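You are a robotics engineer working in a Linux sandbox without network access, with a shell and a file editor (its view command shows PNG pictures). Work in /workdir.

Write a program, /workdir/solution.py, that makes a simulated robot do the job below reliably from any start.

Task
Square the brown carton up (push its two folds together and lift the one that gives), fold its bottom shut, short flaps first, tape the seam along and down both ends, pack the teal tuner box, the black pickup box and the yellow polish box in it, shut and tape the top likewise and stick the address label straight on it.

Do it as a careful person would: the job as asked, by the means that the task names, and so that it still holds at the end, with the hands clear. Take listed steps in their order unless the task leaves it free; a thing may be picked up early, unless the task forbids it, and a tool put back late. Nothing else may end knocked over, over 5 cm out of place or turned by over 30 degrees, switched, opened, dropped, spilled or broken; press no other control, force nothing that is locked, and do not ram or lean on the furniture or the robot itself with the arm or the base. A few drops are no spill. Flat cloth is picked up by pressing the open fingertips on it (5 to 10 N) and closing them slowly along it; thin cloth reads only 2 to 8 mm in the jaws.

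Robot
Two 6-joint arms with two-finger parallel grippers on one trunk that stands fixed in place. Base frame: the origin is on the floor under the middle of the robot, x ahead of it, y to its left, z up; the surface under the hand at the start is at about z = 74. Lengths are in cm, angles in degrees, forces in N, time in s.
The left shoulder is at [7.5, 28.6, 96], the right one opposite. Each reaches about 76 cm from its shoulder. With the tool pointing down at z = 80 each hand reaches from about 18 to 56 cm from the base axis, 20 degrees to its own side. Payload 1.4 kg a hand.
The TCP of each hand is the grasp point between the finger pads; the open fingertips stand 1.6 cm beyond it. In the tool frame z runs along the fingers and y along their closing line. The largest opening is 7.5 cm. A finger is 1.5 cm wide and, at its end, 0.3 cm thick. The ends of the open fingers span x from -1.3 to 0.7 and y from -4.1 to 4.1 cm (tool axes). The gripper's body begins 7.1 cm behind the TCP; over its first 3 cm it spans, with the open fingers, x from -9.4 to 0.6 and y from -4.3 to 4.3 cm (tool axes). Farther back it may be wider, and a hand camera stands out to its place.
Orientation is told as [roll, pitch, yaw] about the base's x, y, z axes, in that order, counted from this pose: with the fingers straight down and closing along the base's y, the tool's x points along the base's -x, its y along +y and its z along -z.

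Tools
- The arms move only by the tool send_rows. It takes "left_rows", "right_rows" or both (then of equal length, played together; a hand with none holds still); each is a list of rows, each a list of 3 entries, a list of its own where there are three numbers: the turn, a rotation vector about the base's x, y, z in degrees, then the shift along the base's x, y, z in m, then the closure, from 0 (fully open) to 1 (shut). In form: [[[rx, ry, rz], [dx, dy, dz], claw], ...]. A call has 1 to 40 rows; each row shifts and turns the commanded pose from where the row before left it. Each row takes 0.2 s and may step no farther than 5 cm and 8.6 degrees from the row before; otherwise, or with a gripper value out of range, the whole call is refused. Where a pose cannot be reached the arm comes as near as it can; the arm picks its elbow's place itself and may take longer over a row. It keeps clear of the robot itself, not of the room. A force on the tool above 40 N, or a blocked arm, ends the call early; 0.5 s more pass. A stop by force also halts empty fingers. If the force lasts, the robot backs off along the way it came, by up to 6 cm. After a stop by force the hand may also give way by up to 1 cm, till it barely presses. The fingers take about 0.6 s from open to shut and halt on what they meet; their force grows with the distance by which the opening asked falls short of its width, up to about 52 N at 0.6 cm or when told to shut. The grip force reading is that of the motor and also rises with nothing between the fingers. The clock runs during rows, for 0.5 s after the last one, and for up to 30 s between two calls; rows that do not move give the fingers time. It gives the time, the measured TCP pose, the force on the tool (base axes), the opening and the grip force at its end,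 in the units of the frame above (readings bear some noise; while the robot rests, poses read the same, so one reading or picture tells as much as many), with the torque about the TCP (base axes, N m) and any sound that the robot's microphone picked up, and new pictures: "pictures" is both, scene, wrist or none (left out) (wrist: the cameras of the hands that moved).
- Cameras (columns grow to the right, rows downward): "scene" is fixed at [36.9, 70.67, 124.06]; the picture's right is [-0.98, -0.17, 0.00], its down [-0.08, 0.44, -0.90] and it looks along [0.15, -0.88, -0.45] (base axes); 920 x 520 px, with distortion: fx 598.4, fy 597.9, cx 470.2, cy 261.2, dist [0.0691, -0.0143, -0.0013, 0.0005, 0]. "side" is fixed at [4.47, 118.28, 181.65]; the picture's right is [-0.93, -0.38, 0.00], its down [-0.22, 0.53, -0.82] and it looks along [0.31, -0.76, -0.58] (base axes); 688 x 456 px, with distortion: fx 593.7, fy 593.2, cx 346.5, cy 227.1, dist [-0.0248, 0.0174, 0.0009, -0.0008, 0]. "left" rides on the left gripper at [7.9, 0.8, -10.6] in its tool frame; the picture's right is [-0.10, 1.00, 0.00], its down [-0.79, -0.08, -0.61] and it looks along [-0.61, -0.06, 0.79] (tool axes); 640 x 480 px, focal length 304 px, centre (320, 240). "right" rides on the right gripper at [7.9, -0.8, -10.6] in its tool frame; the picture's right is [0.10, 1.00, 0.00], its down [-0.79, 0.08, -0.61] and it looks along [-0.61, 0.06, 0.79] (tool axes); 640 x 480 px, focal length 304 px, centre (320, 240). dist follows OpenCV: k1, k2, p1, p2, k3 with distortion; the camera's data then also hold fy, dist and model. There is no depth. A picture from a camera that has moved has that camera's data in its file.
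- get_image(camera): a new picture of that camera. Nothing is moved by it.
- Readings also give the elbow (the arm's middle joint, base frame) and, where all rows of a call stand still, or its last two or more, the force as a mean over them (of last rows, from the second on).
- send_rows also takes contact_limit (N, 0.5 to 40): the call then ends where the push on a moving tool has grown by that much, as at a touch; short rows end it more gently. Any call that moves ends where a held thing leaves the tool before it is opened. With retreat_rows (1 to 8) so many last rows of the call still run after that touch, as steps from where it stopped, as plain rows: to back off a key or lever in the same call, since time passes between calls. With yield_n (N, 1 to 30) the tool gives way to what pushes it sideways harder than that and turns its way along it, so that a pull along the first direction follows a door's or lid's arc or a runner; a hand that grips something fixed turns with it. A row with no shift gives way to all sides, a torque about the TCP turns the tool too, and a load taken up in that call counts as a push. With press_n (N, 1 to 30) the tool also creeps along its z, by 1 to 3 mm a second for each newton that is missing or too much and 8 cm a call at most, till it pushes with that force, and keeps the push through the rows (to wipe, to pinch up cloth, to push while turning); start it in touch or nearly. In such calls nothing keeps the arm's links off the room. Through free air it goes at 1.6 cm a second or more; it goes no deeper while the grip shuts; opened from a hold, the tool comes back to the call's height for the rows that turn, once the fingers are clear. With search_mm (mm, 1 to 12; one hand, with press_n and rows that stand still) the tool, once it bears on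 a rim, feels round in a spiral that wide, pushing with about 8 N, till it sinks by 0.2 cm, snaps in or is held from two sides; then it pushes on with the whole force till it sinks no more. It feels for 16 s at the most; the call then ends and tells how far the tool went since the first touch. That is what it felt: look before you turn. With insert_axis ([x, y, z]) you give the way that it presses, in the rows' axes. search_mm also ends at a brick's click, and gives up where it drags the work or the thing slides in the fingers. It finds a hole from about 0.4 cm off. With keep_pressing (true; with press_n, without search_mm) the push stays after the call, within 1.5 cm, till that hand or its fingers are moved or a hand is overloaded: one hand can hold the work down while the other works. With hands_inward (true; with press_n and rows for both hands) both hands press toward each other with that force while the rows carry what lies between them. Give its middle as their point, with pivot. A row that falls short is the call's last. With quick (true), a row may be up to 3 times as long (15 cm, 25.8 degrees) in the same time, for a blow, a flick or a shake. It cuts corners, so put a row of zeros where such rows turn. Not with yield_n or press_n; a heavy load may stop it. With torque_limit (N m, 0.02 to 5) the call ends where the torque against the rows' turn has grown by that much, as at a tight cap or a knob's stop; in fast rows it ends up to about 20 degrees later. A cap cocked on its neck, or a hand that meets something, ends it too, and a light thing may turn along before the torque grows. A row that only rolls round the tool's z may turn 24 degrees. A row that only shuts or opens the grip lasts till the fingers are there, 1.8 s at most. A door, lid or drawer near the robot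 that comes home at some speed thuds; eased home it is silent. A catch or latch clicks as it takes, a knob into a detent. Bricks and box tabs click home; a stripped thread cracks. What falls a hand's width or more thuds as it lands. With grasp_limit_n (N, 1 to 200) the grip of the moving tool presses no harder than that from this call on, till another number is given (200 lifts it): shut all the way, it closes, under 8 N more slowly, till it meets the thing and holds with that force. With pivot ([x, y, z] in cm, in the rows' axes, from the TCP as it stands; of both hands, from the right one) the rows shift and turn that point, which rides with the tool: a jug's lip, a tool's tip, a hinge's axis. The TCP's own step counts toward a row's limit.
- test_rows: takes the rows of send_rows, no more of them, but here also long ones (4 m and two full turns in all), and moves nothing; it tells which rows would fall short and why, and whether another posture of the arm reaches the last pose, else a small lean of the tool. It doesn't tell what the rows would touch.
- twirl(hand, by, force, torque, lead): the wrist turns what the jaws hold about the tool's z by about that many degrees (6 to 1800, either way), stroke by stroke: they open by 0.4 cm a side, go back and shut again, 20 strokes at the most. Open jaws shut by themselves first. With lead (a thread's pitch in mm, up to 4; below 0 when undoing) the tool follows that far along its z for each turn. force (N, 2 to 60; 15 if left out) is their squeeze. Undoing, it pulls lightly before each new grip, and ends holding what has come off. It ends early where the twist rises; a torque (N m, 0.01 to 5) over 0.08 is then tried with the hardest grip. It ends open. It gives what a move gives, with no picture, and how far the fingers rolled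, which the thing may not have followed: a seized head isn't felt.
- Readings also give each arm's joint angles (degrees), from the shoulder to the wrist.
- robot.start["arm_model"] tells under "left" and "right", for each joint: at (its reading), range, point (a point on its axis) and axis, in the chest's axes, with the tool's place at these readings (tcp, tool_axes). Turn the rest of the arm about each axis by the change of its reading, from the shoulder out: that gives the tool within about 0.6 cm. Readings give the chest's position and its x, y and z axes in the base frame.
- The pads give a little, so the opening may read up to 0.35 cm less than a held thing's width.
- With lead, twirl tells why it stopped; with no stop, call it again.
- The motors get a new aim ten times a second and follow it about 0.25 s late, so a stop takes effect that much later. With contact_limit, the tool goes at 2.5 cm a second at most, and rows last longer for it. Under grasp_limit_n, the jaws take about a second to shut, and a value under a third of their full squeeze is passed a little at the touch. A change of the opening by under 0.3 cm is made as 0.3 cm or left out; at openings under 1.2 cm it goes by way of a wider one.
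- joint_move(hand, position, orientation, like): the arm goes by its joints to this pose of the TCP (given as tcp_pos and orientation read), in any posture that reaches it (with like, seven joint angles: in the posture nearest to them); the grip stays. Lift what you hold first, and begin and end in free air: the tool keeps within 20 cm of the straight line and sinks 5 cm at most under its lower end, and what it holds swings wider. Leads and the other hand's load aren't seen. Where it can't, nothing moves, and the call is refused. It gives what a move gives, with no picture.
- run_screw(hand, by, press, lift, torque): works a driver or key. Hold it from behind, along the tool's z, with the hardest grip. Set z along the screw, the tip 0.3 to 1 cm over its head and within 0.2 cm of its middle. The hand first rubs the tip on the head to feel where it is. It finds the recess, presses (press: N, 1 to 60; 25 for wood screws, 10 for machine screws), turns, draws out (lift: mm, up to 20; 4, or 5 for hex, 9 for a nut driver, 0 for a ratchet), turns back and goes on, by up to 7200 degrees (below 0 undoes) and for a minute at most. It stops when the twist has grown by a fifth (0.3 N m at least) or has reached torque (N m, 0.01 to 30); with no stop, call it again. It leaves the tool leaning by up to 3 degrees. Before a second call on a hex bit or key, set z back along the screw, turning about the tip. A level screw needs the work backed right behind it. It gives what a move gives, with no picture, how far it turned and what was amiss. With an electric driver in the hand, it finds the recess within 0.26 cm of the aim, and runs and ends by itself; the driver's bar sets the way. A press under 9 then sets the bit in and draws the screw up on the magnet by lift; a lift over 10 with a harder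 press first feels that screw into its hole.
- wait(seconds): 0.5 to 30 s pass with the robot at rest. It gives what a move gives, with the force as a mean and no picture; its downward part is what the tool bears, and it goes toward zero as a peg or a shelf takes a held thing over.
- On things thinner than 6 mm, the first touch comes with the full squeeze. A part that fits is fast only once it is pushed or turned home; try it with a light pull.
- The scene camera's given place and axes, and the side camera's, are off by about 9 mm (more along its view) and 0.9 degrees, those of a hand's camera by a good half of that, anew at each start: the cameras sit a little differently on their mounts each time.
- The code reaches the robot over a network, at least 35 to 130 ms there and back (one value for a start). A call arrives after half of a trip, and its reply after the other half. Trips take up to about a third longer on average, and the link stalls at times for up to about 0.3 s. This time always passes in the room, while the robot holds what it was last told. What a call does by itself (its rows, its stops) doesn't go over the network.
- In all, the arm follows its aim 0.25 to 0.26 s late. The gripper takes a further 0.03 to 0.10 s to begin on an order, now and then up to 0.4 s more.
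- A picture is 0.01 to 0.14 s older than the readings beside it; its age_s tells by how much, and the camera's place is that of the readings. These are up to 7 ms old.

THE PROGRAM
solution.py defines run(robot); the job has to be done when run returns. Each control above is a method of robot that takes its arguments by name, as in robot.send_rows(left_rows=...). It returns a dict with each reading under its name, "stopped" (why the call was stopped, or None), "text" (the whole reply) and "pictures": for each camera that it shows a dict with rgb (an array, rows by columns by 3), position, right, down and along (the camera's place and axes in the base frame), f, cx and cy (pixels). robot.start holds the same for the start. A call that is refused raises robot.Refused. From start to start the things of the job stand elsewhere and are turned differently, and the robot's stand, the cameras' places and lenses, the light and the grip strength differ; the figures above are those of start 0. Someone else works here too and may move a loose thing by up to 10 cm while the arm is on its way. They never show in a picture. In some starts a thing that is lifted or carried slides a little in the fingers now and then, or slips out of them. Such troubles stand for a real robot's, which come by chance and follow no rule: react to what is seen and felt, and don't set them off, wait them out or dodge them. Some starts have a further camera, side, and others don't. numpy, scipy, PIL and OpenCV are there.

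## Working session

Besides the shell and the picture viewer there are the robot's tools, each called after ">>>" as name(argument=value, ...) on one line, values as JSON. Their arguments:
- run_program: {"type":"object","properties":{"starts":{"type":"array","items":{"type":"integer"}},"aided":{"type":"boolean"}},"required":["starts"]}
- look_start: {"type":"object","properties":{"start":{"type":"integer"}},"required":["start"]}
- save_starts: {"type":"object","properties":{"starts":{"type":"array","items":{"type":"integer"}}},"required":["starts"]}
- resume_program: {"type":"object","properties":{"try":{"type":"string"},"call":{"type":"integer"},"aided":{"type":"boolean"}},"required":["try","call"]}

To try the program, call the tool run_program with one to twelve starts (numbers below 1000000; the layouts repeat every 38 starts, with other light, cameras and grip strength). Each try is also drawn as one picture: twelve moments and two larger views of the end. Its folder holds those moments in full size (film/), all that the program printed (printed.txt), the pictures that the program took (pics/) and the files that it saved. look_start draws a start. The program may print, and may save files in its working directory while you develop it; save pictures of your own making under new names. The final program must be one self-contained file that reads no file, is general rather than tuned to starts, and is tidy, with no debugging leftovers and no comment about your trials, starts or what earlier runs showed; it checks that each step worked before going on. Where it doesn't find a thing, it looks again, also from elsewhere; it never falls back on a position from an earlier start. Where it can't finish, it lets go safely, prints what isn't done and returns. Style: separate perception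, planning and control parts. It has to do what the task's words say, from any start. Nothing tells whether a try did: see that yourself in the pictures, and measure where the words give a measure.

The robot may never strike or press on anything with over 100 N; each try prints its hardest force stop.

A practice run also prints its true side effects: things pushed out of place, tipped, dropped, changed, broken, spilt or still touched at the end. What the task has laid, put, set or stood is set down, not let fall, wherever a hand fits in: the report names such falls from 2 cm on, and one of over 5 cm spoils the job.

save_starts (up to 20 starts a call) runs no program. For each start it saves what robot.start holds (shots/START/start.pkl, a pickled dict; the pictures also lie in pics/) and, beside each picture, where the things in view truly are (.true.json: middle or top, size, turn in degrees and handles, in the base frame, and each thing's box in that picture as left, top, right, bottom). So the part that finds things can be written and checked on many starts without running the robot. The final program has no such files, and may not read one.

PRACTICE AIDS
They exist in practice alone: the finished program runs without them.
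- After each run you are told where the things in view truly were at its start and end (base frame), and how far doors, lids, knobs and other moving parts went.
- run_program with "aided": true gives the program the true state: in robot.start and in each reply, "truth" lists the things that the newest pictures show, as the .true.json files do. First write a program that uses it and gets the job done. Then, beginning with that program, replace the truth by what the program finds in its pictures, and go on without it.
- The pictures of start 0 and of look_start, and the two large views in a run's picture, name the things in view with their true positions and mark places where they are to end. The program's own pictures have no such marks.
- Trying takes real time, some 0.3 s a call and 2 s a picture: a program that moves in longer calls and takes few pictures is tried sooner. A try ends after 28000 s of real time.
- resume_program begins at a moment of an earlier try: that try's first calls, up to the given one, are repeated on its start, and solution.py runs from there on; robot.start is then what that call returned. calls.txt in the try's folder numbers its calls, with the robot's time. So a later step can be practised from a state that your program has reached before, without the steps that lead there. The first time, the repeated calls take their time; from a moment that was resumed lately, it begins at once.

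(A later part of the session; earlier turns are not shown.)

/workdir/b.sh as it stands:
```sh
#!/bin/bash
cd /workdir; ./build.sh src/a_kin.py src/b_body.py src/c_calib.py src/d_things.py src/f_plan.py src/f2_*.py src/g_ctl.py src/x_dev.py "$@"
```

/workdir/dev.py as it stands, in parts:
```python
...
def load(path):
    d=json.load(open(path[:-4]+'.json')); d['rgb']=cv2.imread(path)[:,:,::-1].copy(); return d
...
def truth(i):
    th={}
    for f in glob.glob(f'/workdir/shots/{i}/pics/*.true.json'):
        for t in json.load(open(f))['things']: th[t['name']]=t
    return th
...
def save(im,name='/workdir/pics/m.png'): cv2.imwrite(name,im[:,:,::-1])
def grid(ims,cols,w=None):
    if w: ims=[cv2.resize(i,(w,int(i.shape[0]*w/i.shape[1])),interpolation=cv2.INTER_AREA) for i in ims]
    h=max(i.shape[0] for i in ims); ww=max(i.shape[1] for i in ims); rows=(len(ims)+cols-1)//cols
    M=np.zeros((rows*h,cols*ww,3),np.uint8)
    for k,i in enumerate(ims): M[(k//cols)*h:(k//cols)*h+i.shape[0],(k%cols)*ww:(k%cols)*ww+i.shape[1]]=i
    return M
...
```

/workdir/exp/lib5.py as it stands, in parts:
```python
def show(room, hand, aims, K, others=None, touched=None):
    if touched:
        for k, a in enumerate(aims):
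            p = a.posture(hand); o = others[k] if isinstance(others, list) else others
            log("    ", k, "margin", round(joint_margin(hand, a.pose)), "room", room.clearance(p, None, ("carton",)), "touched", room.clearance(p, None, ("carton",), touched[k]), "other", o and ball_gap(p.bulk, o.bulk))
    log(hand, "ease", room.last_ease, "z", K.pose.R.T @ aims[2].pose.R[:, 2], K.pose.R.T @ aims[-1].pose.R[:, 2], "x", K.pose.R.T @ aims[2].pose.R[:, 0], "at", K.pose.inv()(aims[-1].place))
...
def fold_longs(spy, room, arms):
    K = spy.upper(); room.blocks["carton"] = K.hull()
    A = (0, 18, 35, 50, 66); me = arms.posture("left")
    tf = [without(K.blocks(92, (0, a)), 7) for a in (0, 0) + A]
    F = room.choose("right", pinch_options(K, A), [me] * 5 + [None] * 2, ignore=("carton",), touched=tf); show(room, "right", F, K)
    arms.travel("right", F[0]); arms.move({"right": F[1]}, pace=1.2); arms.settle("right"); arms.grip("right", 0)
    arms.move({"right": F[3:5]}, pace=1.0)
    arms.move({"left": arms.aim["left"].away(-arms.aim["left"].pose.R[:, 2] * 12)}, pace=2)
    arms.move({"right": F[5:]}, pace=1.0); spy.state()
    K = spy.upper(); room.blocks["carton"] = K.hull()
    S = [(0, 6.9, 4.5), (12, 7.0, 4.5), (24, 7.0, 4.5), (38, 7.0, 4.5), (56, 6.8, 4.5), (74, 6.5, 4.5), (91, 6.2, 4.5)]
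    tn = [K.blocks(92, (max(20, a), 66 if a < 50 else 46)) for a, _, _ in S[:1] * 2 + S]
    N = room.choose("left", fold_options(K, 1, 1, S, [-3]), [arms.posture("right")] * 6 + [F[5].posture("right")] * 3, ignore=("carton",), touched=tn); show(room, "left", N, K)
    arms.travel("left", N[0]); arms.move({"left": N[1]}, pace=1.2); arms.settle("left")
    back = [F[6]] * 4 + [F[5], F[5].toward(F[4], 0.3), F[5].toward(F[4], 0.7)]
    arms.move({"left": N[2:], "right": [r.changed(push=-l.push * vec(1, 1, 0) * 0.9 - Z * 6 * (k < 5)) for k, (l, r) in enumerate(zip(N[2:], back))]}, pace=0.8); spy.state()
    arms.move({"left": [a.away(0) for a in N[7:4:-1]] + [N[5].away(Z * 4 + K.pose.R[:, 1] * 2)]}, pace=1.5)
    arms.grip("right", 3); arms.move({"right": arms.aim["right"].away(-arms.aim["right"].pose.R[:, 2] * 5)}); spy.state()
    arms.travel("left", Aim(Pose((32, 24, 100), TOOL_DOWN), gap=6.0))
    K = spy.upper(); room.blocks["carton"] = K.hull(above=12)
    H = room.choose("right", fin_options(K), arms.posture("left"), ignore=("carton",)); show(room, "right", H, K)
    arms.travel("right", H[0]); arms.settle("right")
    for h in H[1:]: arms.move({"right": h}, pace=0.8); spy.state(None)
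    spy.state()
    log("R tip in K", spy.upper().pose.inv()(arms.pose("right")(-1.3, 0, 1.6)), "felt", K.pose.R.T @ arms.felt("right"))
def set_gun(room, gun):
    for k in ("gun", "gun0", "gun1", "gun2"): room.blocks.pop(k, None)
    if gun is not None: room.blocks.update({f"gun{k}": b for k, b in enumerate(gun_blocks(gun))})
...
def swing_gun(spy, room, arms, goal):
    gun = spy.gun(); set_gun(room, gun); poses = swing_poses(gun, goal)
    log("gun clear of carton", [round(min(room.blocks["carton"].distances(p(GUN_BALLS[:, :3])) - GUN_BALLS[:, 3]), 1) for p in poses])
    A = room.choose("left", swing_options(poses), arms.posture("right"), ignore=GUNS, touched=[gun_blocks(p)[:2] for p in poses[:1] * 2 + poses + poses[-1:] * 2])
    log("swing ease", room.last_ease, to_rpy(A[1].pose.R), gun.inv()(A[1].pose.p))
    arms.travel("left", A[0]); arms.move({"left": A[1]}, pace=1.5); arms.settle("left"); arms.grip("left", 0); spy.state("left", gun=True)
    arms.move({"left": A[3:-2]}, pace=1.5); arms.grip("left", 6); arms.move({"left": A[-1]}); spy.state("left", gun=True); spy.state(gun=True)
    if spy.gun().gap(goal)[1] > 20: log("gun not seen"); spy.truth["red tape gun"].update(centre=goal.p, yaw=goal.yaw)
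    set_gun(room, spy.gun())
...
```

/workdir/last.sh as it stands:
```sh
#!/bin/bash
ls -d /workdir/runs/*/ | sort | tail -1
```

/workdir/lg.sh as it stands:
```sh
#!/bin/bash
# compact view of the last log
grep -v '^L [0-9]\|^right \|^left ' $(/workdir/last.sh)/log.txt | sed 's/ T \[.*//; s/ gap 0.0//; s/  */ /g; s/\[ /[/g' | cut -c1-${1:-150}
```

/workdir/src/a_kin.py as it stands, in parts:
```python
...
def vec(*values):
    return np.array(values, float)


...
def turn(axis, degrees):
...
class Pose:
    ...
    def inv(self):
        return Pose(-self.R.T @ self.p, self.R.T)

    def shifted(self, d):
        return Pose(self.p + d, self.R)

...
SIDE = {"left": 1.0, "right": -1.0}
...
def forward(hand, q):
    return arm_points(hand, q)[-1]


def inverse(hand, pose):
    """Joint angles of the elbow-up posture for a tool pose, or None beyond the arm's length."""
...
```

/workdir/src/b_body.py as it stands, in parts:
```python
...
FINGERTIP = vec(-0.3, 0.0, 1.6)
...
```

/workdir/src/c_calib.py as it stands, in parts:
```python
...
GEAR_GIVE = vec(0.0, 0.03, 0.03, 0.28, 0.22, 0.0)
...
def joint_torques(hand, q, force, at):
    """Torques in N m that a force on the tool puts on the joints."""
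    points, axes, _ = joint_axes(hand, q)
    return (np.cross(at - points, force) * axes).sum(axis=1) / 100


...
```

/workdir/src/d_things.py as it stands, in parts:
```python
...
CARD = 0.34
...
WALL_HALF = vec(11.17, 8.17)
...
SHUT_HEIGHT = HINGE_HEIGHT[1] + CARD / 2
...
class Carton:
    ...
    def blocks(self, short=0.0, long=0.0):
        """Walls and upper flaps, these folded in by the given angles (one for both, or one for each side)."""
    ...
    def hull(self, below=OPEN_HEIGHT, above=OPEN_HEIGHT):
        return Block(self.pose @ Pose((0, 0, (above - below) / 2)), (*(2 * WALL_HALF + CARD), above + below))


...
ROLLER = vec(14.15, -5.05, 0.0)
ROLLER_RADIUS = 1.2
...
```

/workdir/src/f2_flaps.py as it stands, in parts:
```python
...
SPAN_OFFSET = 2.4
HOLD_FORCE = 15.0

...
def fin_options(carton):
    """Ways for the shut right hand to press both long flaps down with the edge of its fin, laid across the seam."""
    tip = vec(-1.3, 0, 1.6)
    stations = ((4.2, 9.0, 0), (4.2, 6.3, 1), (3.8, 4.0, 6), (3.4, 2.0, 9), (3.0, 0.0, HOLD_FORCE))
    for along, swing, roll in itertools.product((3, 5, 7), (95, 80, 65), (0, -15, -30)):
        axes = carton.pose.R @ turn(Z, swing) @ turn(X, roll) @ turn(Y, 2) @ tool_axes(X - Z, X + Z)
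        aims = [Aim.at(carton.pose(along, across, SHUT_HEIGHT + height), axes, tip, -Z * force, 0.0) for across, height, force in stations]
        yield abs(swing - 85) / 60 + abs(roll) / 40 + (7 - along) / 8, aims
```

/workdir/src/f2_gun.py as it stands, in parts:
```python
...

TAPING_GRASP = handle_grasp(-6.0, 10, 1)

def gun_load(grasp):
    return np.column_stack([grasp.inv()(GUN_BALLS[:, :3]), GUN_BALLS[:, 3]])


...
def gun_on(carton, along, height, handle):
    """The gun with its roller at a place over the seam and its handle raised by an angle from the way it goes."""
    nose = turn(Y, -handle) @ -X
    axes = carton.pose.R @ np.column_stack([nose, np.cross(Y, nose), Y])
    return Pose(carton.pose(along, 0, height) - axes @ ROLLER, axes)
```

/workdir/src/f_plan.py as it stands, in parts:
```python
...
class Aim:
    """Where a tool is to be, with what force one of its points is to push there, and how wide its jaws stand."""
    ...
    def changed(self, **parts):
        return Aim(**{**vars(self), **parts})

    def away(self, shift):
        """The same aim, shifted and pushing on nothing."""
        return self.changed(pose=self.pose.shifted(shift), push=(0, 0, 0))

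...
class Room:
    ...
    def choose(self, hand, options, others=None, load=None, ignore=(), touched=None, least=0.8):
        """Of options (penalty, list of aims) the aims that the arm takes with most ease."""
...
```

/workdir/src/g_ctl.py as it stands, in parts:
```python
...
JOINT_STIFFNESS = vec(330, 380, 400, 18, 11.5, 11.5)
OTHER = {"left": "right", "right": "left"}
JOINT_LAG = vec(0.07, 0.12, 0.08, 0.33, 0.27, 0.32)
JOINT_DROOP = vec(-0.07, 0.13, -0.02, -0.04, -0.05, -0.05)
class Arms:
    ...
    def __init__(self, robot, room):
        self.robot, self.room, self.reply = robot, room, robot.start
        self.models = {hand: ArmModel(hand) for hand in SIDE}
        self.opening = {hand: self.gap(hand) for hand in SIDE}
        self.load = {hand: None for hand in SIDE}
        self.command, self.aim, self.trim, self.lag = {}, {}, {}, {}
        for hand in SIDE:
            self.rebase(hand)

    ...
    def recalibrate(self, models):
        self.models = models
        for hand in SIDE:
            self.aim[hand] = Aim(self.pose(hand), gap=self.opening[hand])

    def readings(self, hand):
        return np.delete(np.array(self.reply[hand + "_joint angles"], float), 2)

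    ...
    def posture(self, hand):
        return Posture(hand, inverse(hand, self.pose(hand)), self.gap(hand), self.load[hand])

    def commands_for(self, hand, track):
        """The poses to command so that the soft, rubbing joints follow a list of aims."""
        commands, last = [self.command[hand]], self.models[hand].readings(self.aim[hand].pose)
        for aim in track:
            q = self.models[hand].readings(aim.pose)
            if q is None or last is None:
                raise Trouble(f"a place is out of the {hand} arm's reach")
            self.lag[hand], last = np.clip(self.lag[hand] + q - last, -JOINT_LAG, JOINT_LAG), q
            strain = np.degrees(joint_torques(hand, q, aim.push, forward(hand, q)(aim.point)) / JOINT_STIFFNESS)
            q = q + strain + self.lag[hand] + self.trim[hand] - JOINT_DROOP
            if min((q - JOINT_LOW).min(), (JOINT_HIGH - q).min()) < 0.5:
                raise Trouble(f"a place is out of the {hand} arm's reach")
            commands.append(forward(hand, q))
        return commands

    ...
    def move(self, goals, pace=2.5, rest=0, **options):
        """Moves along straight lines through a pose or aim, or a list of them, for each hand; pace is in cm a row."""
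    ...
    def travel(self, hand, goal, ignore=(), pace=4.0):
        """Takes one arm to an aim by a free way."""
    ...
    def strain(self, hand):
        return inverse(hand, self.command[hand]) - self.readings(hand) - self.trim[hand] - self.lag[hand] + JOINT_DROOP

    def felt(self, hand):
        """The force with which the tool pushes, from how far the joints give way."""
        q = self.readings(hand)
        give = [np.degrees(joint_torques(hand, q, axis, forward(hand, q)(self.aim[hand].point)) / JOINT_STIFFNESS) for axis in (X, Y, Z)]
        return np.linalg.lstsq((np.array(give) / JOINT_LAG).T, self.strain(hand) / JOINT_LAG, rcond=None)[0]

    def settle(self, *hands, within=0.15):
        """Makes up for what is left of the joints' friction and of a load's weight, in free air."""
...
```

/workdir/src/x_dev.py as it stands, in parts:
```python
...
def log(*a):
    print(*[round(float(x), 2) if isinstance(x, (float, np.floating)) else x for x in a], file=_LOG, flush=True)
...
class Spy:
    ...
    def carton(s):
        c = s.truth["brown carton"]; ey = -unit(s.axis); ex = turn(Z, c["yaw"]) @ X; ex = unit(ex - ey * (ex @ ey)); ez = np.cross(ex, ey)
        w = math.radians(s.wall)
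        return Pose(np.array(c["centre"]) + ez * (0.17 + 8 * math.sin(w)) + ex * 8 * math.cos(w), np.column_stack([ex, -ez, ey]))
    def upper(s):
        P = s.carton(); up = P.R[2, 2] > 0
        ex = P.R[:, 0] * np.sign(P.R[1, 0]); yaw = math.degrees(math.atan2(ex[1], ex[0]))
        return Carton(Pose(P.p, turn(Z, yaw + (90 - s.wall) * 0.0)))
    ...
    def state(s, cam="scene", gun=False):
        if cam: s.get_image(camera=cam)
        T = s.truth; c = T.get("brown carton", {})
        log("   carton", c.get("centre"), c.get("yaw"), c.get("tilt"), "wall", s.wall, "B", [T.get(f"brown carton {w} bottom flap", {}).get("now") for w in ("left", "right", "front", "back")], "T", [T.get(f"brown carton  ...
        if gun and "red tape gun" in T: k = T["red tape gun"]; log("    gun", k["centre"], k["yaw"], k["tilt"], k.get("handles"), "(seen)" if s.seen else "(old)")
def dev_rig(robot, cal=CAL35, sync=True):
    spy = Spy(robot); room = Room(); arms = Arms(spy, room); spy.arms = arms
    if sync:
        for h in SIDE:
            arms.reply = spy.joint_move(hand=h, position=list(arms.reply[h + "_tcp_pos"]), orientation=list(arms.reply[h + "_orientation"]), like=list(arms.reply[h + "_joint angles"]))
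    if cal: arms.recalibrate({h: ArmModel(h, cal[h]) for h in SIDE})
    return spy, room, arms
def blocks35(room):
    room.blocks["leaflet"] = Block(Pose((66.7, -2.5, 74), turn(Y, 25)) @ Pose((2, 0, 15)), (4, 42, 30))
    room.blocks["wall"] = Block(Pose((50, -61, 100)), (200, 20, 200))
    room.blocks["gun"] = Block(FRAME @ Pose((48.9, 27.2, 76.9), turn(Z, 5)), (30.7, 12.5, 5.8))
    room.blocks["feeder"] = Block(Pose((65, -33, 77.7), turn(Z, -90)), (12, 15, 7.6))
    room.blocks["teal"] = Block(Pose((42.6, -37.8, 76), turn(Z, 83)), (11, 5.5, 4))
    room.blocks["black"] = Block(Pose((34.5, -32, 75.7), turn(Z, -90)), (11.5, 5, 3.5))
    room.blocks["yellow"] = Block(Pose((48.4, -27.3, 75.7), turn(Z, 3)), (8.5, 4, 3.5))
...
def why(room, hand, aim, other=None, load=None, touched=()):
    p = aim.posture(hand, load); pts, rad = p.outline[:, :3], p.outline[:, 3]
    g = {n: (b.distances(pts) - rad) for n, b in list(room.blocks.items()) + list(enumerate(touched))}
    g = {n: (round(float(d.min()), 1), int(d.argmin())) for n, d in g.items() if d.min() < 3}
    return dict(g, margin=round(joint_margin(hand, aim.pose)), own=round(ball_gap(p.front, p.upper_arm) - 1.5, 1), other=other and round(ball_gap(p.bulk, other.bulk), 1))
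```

View /tmp/m.png

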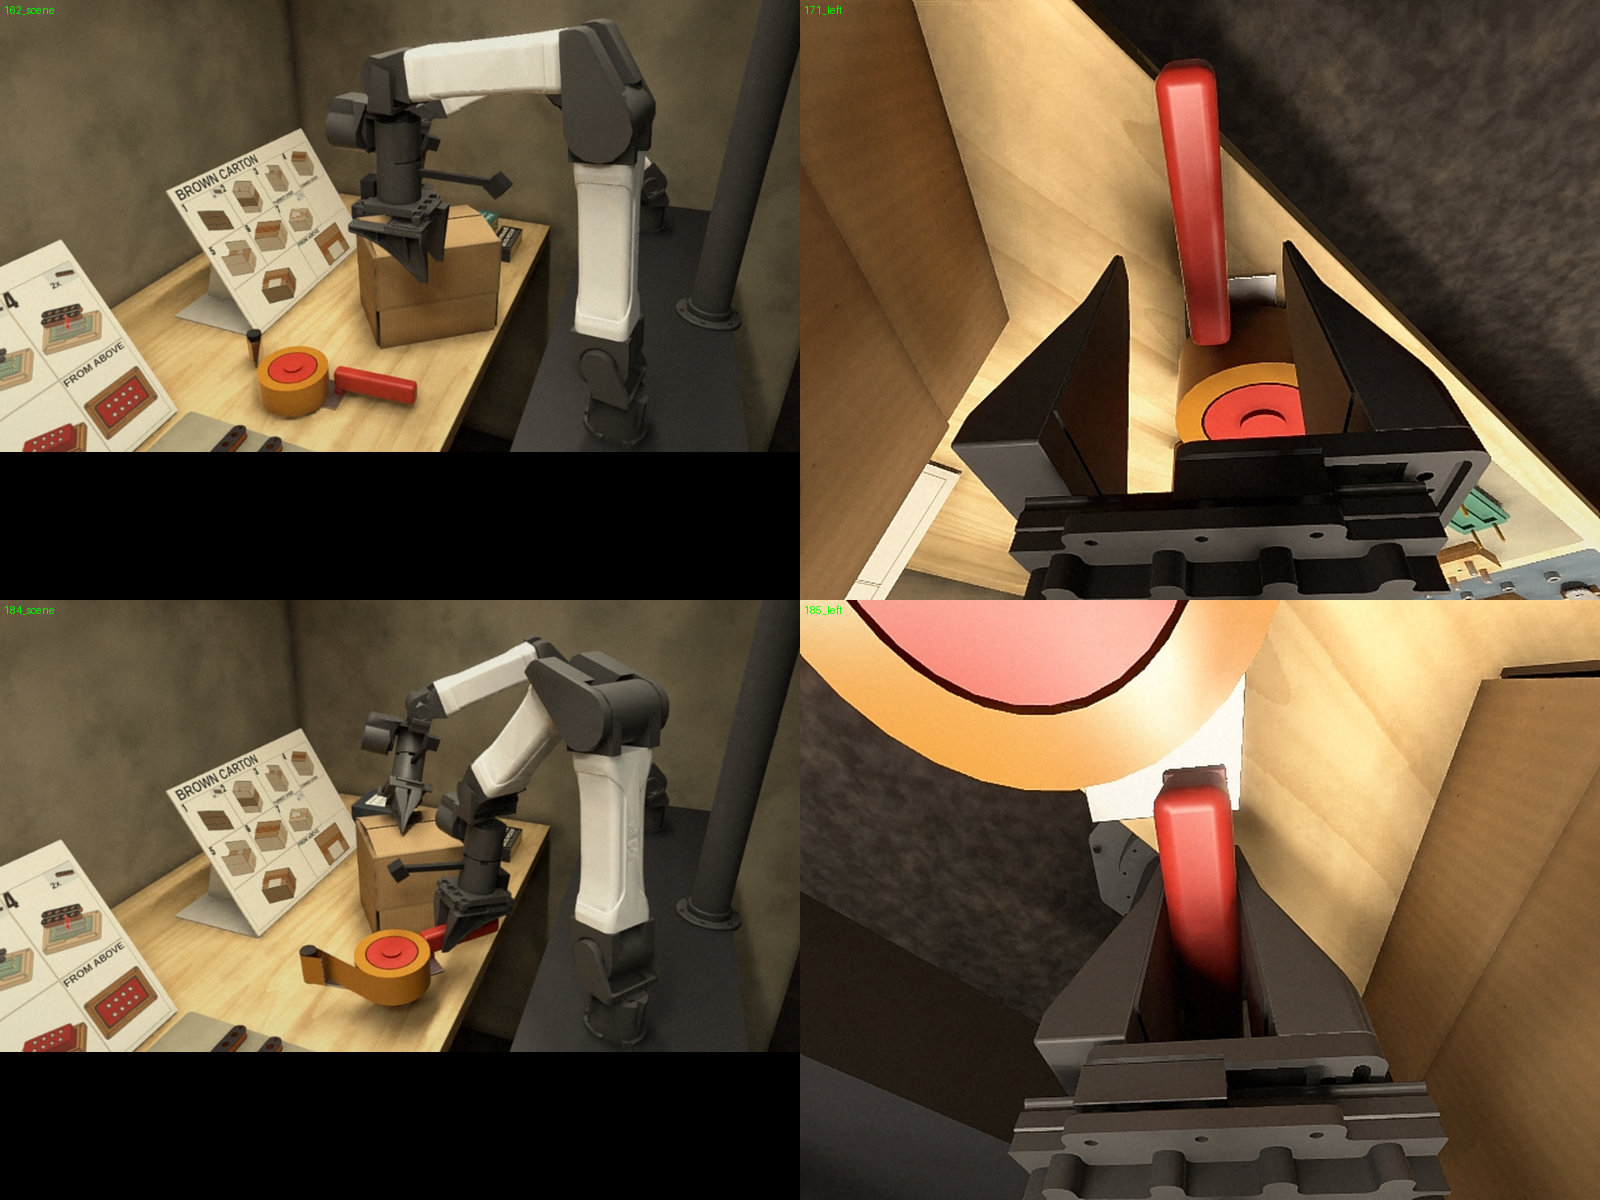

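```bash
cd /workdir; python3 - <<'EOF'
s=open('/workdir/src/f2_flaps.py').read()
s=s.replace("turn(X, roll) @ turn(Y, 2) @","turn(X, roll) @ turn(Y, 2) @").replace("carton.pose.R @ turn(Z, swing) @ turn(X, roll) @ turn(Y, 2) @","carton.pose.R @ turn(Z, swing) @ turn(Y, 2 - roll / 6) @ turn(X, roll) @")
s=s.replace("(3.4, 2.0, 9), (3.0, 0.0, HOLD_FORCE)","(3.4, 1.8, 11), (2.6, 0.0, HOLD_FORCE)").replace("HOLD_FORCE = 15.0","HOLD_FORCE = 19.0")
open('/workdir/src/f2_flaps.py','w').write(s)
s=open('/workdir/src/g_ctl.py').read()
s=s.replace('''            strain = np.degrees(joint_torques(hand, q, aim.push, forward(hand, q)(aim.point)) / JOINT_STIFFNESS)
            q = q + strain + self.lag''','''            torques = joint_torques(hand, q, aim.push, forward(hand, q)(aim.point)) + self.carrying(hand, q)
            q = q + torques * JOINT_GIVE + self.lag''')
s=s.replace('''    def commands_for''','''    def carrying(self, hand, q):
        weight, middle = self.weight[hand]
        return joint_torques(hand, q, Z * weight, forward(hand, q)(middle))

    def commands_for''')
s=s.replace("        self.load = {hand: None for hand in SIDE}\n","        self.load = {hand: None for hand in SIDE}\n        self.weight = {hand: (0.0, FINGERTIP) for hand in SIDE}\n")
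s=s.replace('OTHER = {','JOINT_GIVE = np.degrees(1 / JOINT_STIFFNESS) + GEAR_GIVE\nOTHER = {')
s=s.replace('''        return inverse(hand, self.command[hand]) - self.readings(hand) - self.trim[hand] - self.lag[hand] + JOINT_DROOP
''','''        q = self.readings(hand)
        carried = np.degrees(self.carrying(hand, q) / JOINT_STIFFNESS)
        return inverse(hand, self.command[hand]) - q - carried - self.trim[hand] - self.lag[hand] + JOINT_DROOP
''')
open('/workdir/src/g_ctl.py','w').write(s)
EOF
cat >> src/f2_gun.py <<'EOF'


def taping_aims(carton):
    """The left hand's aims that lay the tape up the right wall, along the seam and down the left wall, and cut it."""
    end, top = WALL_HALF[0] + CARD / 2, SHUT_HEIGHT
    low = top - TAPE_END
    stations = [(-end, low, 180, 3.0, 0, 88), (-end, low, 180, 0.5, 0, 88), (-end, low, 180, 0, 3, 88), (-end, top - 2.5, 180, 0, 3, 88),
                (-end, top, 180, 0, 3, 88), (-end, top, 135, 0, 5, 88), (-end, top, 90, 0, 8, 88), (-5.5, top, 90, 0, 10, 82),
                (0, top, 90, 0, 8, 66), (5.5, top, 90, 0, 6, 50), (end, top, 90, 0, 5, 36), (end, top, 45, 0, 4, 36),
                (end, top, 0, 0, 3, 36), (end, low + 2.5, 0, 0, 3, 36), (end, low, 0, 0, 3, 36), (end, low, 0, 0, 3, 50), (end, low, 0, 0, 3, 62)]
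    aims = []
    for along, height, facing, clear, force, handle in stations:
        normal = turn(Y, -facing) @ X
        centre = vec(along, 0, height) + normal * (ROLLER_RADIUS + clear)
        pose = gun_on(carton, centre[0], centre[2], handle) @ TAPING_GRASP
        aims.append(Aim(pose, -carton.pose.R @ normal * force, TAPING_GRASP.inv()(ROLLER), 0.0))
    return aims
EOF
sed -i 's/^TAPING_GRASP = /TAPE_END = 6.0\nTAPING_GRASP = /' src/f2_gun.py
cat > exp/e30.py <<'EOF'
def roller(spy, arms):
    K = spy.upper(); P = arms.pose("left") @ TAPING_GRASP.inv(); h = K.pose.R.T @ -P.R[:, 0]
    log("    roller", K.pose.inv()(P(ROLLER)), "h", round(math.degrees(math.atan2(h[2], h[0]))), "felt", K.pose.R.T @ arms.felt("left"), "strain", arms.strain("left")[3:], "true", K.pose.inv()(vec(*spy.truth["red tape gun"]["centre"])) - K.pose.inv()(P.p) if spy.seen else "")
def run(robot):
    spy, room, arms = dev_rig(robot); blocks35(room); set_gun(room, None)
    arms.opening["left"] = 0; arms.recalibrate(arms.models)
    arms.load["left"] = gun_load(TAPING_GRASP); arms.weight["left"] = (3.0, TAPING_GRASP.inv()(0.5, -1, 0))
    spy.state(); K = spy.upper(); room.blocks["carton"] = K.hull(above=5.5)
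    T = taping_aims(K); Lp = [t.posture("left", arms.load["left"]) for t in T]
    H = room.choose("right", fin_options(K), Lp[7], ignore=("carton",)); show(room, "right", H, K)
    side = H[-1].changed(pose=H[-1].pose.shifted(-K.pose.R[:, 1] * 8), push=-Z * 12)
    for k, t in enumerate(T): log(k, why(room, "left", t, (H[-1] if k <= 7 else side).posture("right"), arms.load["left"]))
    arms.move({"right": H[-2:]}, pace=0.8); spy.state(); log("R tip in K", spy.upper().pose.inv()(arms.pose("right")(-1.3, 0, 1.6)), "felt", K.pose.R.T @ arms.felt("right"))
    arms.travel("left", T[0]); roller(spy, arms); arms.settle("left"); spy.state(); roller(spy, arms); spy.state("right")
    for k, t in enumerate(T[1:], 1):
        arms.move({"left": t}, pace=0.7); log("station", k); spy.state("scene" if k in (2, 4, 7, 10, 14, 16) else None); roller(spy, arms)
        if k == 7:
            spy.state("right"); arms.move({"right": [H[-1].away(Z * 0.6), side.away(Z * 0.6), side]}, pace=1.2); spy.state(); spy.state("right")
    arms.move({"left": T[-1].away(K.pose.R[:, 0] * 4)}, pace=0.7); spy.state(); spy.state("side"); roller(spy, arms)
EOF
./b.sh exp/lib5.py exp/e30.py; GAP=2.18 python3 mock.py runs/054_start35 ; grep "^[0-9]\|ease" /tmp/mock/log.txt
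```

```text
mock ok; robot time 48 cpu 1
right ease 1.46 z [ 0.29  0.62 -0.73] [ 0.29  0.62 -0.73] x [0.31 0.66 0.68] at [7.   2.6  5.27]
0 {'carton': (2.9, 331), 'margin': 51, 'own': 24.5, 'other': 2.3}
1 {'carton': (0.4, 331), 'margin': 50, 'own': 24.3, 'other': 3.1}
2 {'carton': (-0.1, 331), 'margin': 50, 'own': 24.3, 'other': 3.4}
3 {'carton': (-0.1, 331), 'margin': 57, 'own': 25.0, 'other': 2.9}
4 {'carton': (-0.1, 331), 'margin': 62, 'own': 25.5, 'other': 2.7}
5 {'carton': (-0.2, 331), 'margin': 64, 'own': 25.6, 'other': 3.0}
6 {'carton': (-0.3, 330), 'margin': 64, 'own': 25.7, 'other': 2.9}
7 {'carton': (-0.3, 330), 'margin': 65, 'own': 25.7, 'other': 3.6}
8 {'carton': (-0.3, 330), 'margin': 54, 'own': 25.8, 'other': 3.1}
9 {'carton': (-0.3, 330), 'margin': 38, 'own': 25.2, 'other': 1.5}
10 {'carton': (-0.3, 331), 'margin': 27, 'own': 21.7, 'other': 2.9}
11 {'carton': (-0.2, 330), 'margin': 25, 'own': 21.5, 'other': 3.7}
12 {'carton': (-0.1, 330), 'margin': 25, 'own': 21.7, 'other': 4.0}
13 {'carton': (-0.2, 333), 'margin': 26, 'own': 22.6, 'other': 4.3}
14 {'carton': (-0.2, 333), 'margin': 26, 'own': 23.2, 'other': 5.6}
15 {'carton': (-0.9, 332), 'margin': 32, 'own': 25.2, 'other': 3.8}
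16 {'carton': (-1.4, 332), 'margin': 38, 'own': 25.4, 'other': 2.4}
```

>>> resume_program(try="runs/054_start35", call=151, aided=true)

```text
start 35: the program ran to its end; ended at 264 s after 41 calls; force stops 0; side effects: post carton front bottom is still touched; post gun is still touched; post carton back bottom is still touched; picture: runs/055_start35/film.png
truly, at the start (base frame, cm): brown carton middle [46.5, 5.5, 74.2], turned -90.0 degrees; teal tuner box middle [42.6, -37.8, 76.0], turned 83.0 degrees; brown carton inside top [42.0, 5.5, 82.3], turned -90.0 degrees; black pickup box middle [34.5, -32.0, 75.7], turned -90.0 degrees; yellow polish box middle [48.4, -27.3, 75.7], turned 3.0 degrees; address label middle [63.5, -33.0, 81.5], turned -90.0 degrees; brown carton front bottom flap middle [37.4, 5.5, 74.2], turned to 0.0 degrees (shut 90.0, open 0.0); brown carton left bottom flap middle [37.8, 8.5, 74.8], turned to 0.0 degrees (shut 90.0, open 0.0); brown carton back bottom flap middle [37.4, -10.5, 75.1], turned to 0.0 degrees (shut 90.0, open 0.0); brown carton left wall middle [46.5, 8.5, 74.8], turned to 2.0 degrees (shut 90.0, open 0.0); brown carton back wall middle [46.5, -10.5, 75.1], turned to 178.0 degrees (shut 90.0, open 0.0); brown carton back top flap middle [55.6, -10.5, 75.1], turned to 0.0 degrees (shut 90.0, open 0.0); brown carton left top flap middle [55.2, 8.5, 74.8], turned to 0.0 degrees (shut 90.0, open 0.0); brown carton front top flap middle [55.6, 5.5, 74.2], turned to 0.0 degrees (shut 90.0, open 0.0); red tape gun middle [48.9, 27.2, 76.9], turned 5.0 degrees; label feeder middle [66.1, -33.0, 77.7], turned -90.0 degrees
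truly, at the end (base frame, cm): brown carton middle [47.4, 4.8, 87.1], turned -164.0 degrees; teal tuner box middle [42.6, -37.8, 76.0], turned 83.0 degrees; brown carton inside top [49.8, -3.1, 91.5], turned -164.0 degrees; black pickup box middle [34.5, -32.0, 75.7], turned -90.0 degrees; yellow polish box middle [48.5, -28.6, 75.7], turned -1.0 degrees; address label middle [63.5, -33.0, 81.5], turned -90.0 degrees; brown carton front bottom flap middle [48.6, 0.8, 92.1], turned to 90.3 degrees (shut 90.0, open 0.0); brown carton left bottom flap middle [56.2, -1.1, 91.7], turned to 90.0 degrees (shut 90.0, open 0.0); brown carton back bottom flap middle [50.3, -7.3, 92.3], turned to 86.3 degrees (shut 90.0, open 0.0); red tape gun middle [53.6, 8.6, 107.1], turned -132.0 degrees; brown carton right bottom flap middle [42.7, -5.4, 91.7], turned to 90.0 degrees (shut 90.0, open 0.0); brown carton left wall middle [60.2, 0.0, 87.0], turned to 87.6 degrees (shut 90.0, open 0.0); brown carton back wall middle [51.4, -11.1, 86.9], turned to 92.4 degrees (shut 90.0, open 0.0); brown carton right wall middle [38.7, -6.3, 87.0], turned to 87.6 degrees (shut 90.0, open 0.0); brown carton front top flap middle [47.3, 5.2, 78.0], turned to -3.9 degrees (shut 90.0, open 0.0); brown carton left top flap middle [60.1, 0.1, 78.3], turned to 1.1 degrees (shut 90.0, open 0.0)
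truly, parts that move: brown carton front bottom flap turns from 90 (shut) to 0 (open) degrees: 0 at the start, -1.5 to 90.3 on the way, 90.3 at the end; brown carton left bottom flap turns from 90 (shut) to 0 (open) degrees: 0 at the start, 0 to 94.4 on the way, 90 at the end; brown carton back bottom flap turns from 90 (shut) to 0 (open) degrees: 0 at the start, -1.5 to 90.3 on the way, 86.3 at the end; brown carton left wall turns from 90 (shut) to 0 (open) degrees: 2 at the start, 2 to 90 on the way, 87.6 at the end; brown carton back wall turns from 90 (shut) to 0 (open) degrees: 178 at the start, 90 to 178 on the way, 92.4 at the end; brown carton back top flap turns from 90 (shut) to 0 (open) degrees: 0 at the start, -1.2 to 3.2 on the way, 3.2 at the end; brown carton left top flap turns from 90 (shut) to 0 (open) degrees: 0 at the start, 0 to 1.2 on the way, 1.1 at the end; brown carton front top flap turns from 90 (shut) to 0 (open) degrees: 0 at the start, -6.4 to 5.1 on the way, -3.9 at the end
```

```bash
cd /workdir; ./lg.sh 170 | grep -v 'margin\|^station' | grep -v "^#.*gap 2.1[0-9] *$" | tail -58; ls $(./last.sh)/pics/*.png | xargs -n1 basename | tr '\n' ' '
```

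```text
 carton [36.7, 5.8, 87.1] -143.1 90 wall 90.0 B [89.1, 89.1, 79.2, 78.9]
#4 t215 r tip [45.26 5.1 91.56] [-2. 37. -80.] F [-2. -0. 27.] 
 carton [37.3, 5.4, 87.1] -143.1 90 wall 89.8 B [89.9, 89.9, 90.2, 88.8]
R tip in K [5.85 2.44 3.86] felt [2.41 1.58 -15.5 ]
 ['the right forearm leant on something, up to 11 N']
 roller [-15.53 1.6 -0.97] h 89 felt [-0.02 -1.25 -0.18] strain [-1.04 0.35 0.56] true [-0.12 -1.46 0.01]
 carton [37.6, 5.0, 87.1] -143.1 90 wall 89.7 B [90.0, 90.0, 90.3, 90.3]
 roller [-15.61 1.3 -0.79] h 88 felt [0.01 -1.28 -0.92] strain [-0.73 -0.15 -0.06] true [-0.09 -1.42 -0.12]
 carton [37.6, 5.0, 87.1] -143.1 90 wall 89.7 B [90.0, 90.0, 90.3, 90.3]
 carton [37.6, 5.0, 87.1] -143.1 90 wall 89.7 B [90.0, 90.0, 90.3, 90.3]
 roller [-13.17 1.26 -0.8 ] h 88 felt [-0.07 -0.36 0.08] strain [-0.44 -0.11 0.1 ] true [-0.06 -1.51 -0.2 ]
 carton [37.6, 5.0, 87.1] -143.1 90 wall 89.7 B [90.0, 90.0, 90.3, 90.3]
 roller [-12.23 1.18 -0.58] h 89 felt [2.66 -0.32 -0.27] strain [0.02 3.26 -2.6 ] true [-0.29 -1.51 -0.16]
 carton [37.6, 5.1, 87.1] -143.1 90 wall 89.7 B [90.0, 90.0, 90.3, 90.3]
 roller [-12.31 1.19 2.67] h 89 felt [2.32 2.31 3.23] strain [0.03 3.37 -2.62] true [-0.27 -1.53 -0.21]
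 carton [37.6, 5.1, 87.1] -143.1 90 wall 89.7 B [90.0, 90.0, 90.3, 90.3]
 roller [-11.85 0.95 5.46] h 90 felt [1.85 1.69 1.66] strain [0.41 2.7 -2.02] true [-0.26 -1.61 0.05]
 carton [37.6, 5.1, 87.1] -143.1 90 wall 89.7 B [90.0, 90.0, 90.3, 90.3]
 roller [-11.27 1.29 6.03] h 90 felt [2.06 1.97 -1.01] strain [2.79 2.54 -1.98] true [-0.27 -1.52 -0.08]
 carton [37.6, 5.1, 87.1] -143.1 90 wall 89.7 B [90.0, 90.0, 90.3, 90.3]
 roller [-12.39 4.07 3.95] h 87 felt [1.07 -2.64 -4.96] strain [0.37 1.09 -0.54] true [-0.19 -1.52 -0.17]
 ['heard: rip']
 carton [37.6, 5.1, 87.1] -144.1 90 wall 89.7 B [90.0, 90.0, 90.3, 90.3]
 roller [-11.42 5.41 3.27] h 73 felt [6.46 2.03 1.57] strain [-0.1 5.8 -6.96] true [-0.6 -1.48 -0.22]
 carton [37.6, 5.1, 87.1] -144.1 90 wall 89.7 B [90.0, 90.0, 90.3, 90.3]
#24 t242 r tip [50.68 -0.17 92.83] [2. 41. -77.] F [3. 2. 19.] 
 carton [45.5, 4.1, 87.1] -161.1 90 wall 89.9 B [89.3, 89.3, 83.2, 82.0]
 carton [45.5, 4.1, 87.1] -161.1 90 wall 89.9 B [89.3, 89.3, 83.2, 82.0]
 carton [46.3, 4.3, 87.2] -162.1 90 wall 87.6 B [89.6, 89.5, 83.4, 82.2]
 roller [-13.39 7.45 4.75] h 54 felt [7.31 -0.74 -0.38] strain [-5.6 7.55 -7. ] true [-0.35 -1.62 -0.12]
 ['heard: snap']
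 carton [47.4, 4.3, 87.1] -165.1 91 wall 87.6 B [89.7, 89.7, 89.7, 85.9]
 roller [-2.1 6.98 6.26] h 52 felt [1.31 0.85 -3.5 ] strain [0.93 2.9 -3.07] true [0.08 -1.24 0.22]
 carton [47.4, 4.3, 87.1] -165.1 91 wall 87.6 B [89.7, 89.7, 89.9, 86.1]
 roller [4.38 9.07 6.13] h 40 felt [0.51 0.38 -3.08] strain [0.87 1.54 -3.04] true [0.23 -1.22 0.27]
 carton [47.4, 4.3, 87.1] -165.1 91 wall 87.6 B [89.7, 89.7, 89.9, 86.1]
 roller [3.79 9.4 6.37] h 37 felt [-0.33 0.78 -0.36] strain [1.32 -0.23 -0.03] true [0.42 -1.16 0.14]
 carton [47.4, 4.3, 87.1] -165.1 91 wall 87.6 B [89.7, 89.7, 89.9, 86.1]
 roller [3.38 9.55 6.4 ] h 36 felt [-1.11 -0.91 -0.93] strain [1.31 -0.04 0.59] true [0.39 -1.12 0.08]
 carton [47.4, 4.3, 87.1] -165.1 91 wall 87.6 B [89.7, 89.7, 89.9, 86.1]
 roller [1.2 9.12 6.01] h 28 felt [-1.78 -0.01 -8.35] strain [1.05 0.75 -7.1 ] true [0.43 -1.02 0.38]
#34 t258 l tip [62.69 12.9 103.29] [-85. -22. 23.] F [4. 2. 10.] gap 2.21 
 carton [47.5, 4.1, 87.1] -165.1 91 wall 87.6 B [89.8, 89.8, 90.1, 86.2]
 roller [0.07 9.24 5.59] h 23 felt [-3.56 -1.64 -13.59] strain [0.88 1.33 -12.05] true [0.55 -0.87 0.57]
#36 t260 l tip [59.79 10.66 107.16] [-84. -37. 24.] F [4. 8. 12.] gap 2.23 
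 carton [47.6, 3.6, 87.1] -165.1 91 wall 87.6 B [90.0, 90.0, 90.3, 86.4]
 roller [0.13 8.58 5.34] h 39 felt [-4.96 -2.62 -20.44] strain [4.37 0.46 -13.22] true [0.46 -0.81 0.76]
#37 t262 l tip [56.75 7.89 110.27] [-85. -52. 25.] F [1. 7. 17.] gap 2.28 
 carton [47.7, 3.5, 87.1] -165.1 91 wall 87.6 B [90.0, 90.0, 90.3, 86.5]
 roller [0.78 7.36 5.29] h 55 felt [-2.51 -1.71 -24.99] strain [7.64 0.84 -12.61] true [0.12 -0.44 0.98]
#39 t264 l tip [59.29 9.85 109.6 ] [-83. -49. 22.] F [-4. -2. 15.] gap 2.33 
 carton [47.5, 3.9, 87.1] -165.1 91 wall 87.6 B [90.0, 90.0, 90.3, 86.3]
 carton [47.5, 3.9, 87.1] -165.1 91 wall 87.6 B [90.0, 90.0, 90.3, 86.3]
 roller [2.93 8.61 4.95] h 52 felt [1.53 3.65 -21.32] strain [3.41 4.84 -16.81] true [-0.37 -1. 1.09]
187_left.png 190_scene.png 192_scene.png 199_scene.png 200_right.png 203_scene.png 206_scene.png 210_scene.png 211_right.png 213_scene.png 214_right.png 218_scene.png 223_scene.png 226_scene.png 228_scene.png 229_side.png 
```

```bash
cd /workdir; d=$(./last.sh); python3 - <<EOF
exec(open('/workdir/dev.py').read())
P=lambda n:cv2.imread('$d/pics/'+n+'.png')[:,:,::-1]
c=lambda n:cv2.resize(P(n)[120:440,330:690],None,fx=1.5,fy=1.5,interpolation=cv2.INTER_CUBIC)
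save(grid([c('199_scene'),c('206_scene'),c('210_scene'),P('211_right')[:,50:590],c('213_scene'),P('214_right')[:,50:590],c('218_scene'),c('228_scene'),cv2.resize(P('229_side')[100:340,200:470],None,fx=2,fy=2)],3),'/tmp/m.png')
EOF
```

```text
(no output)
```

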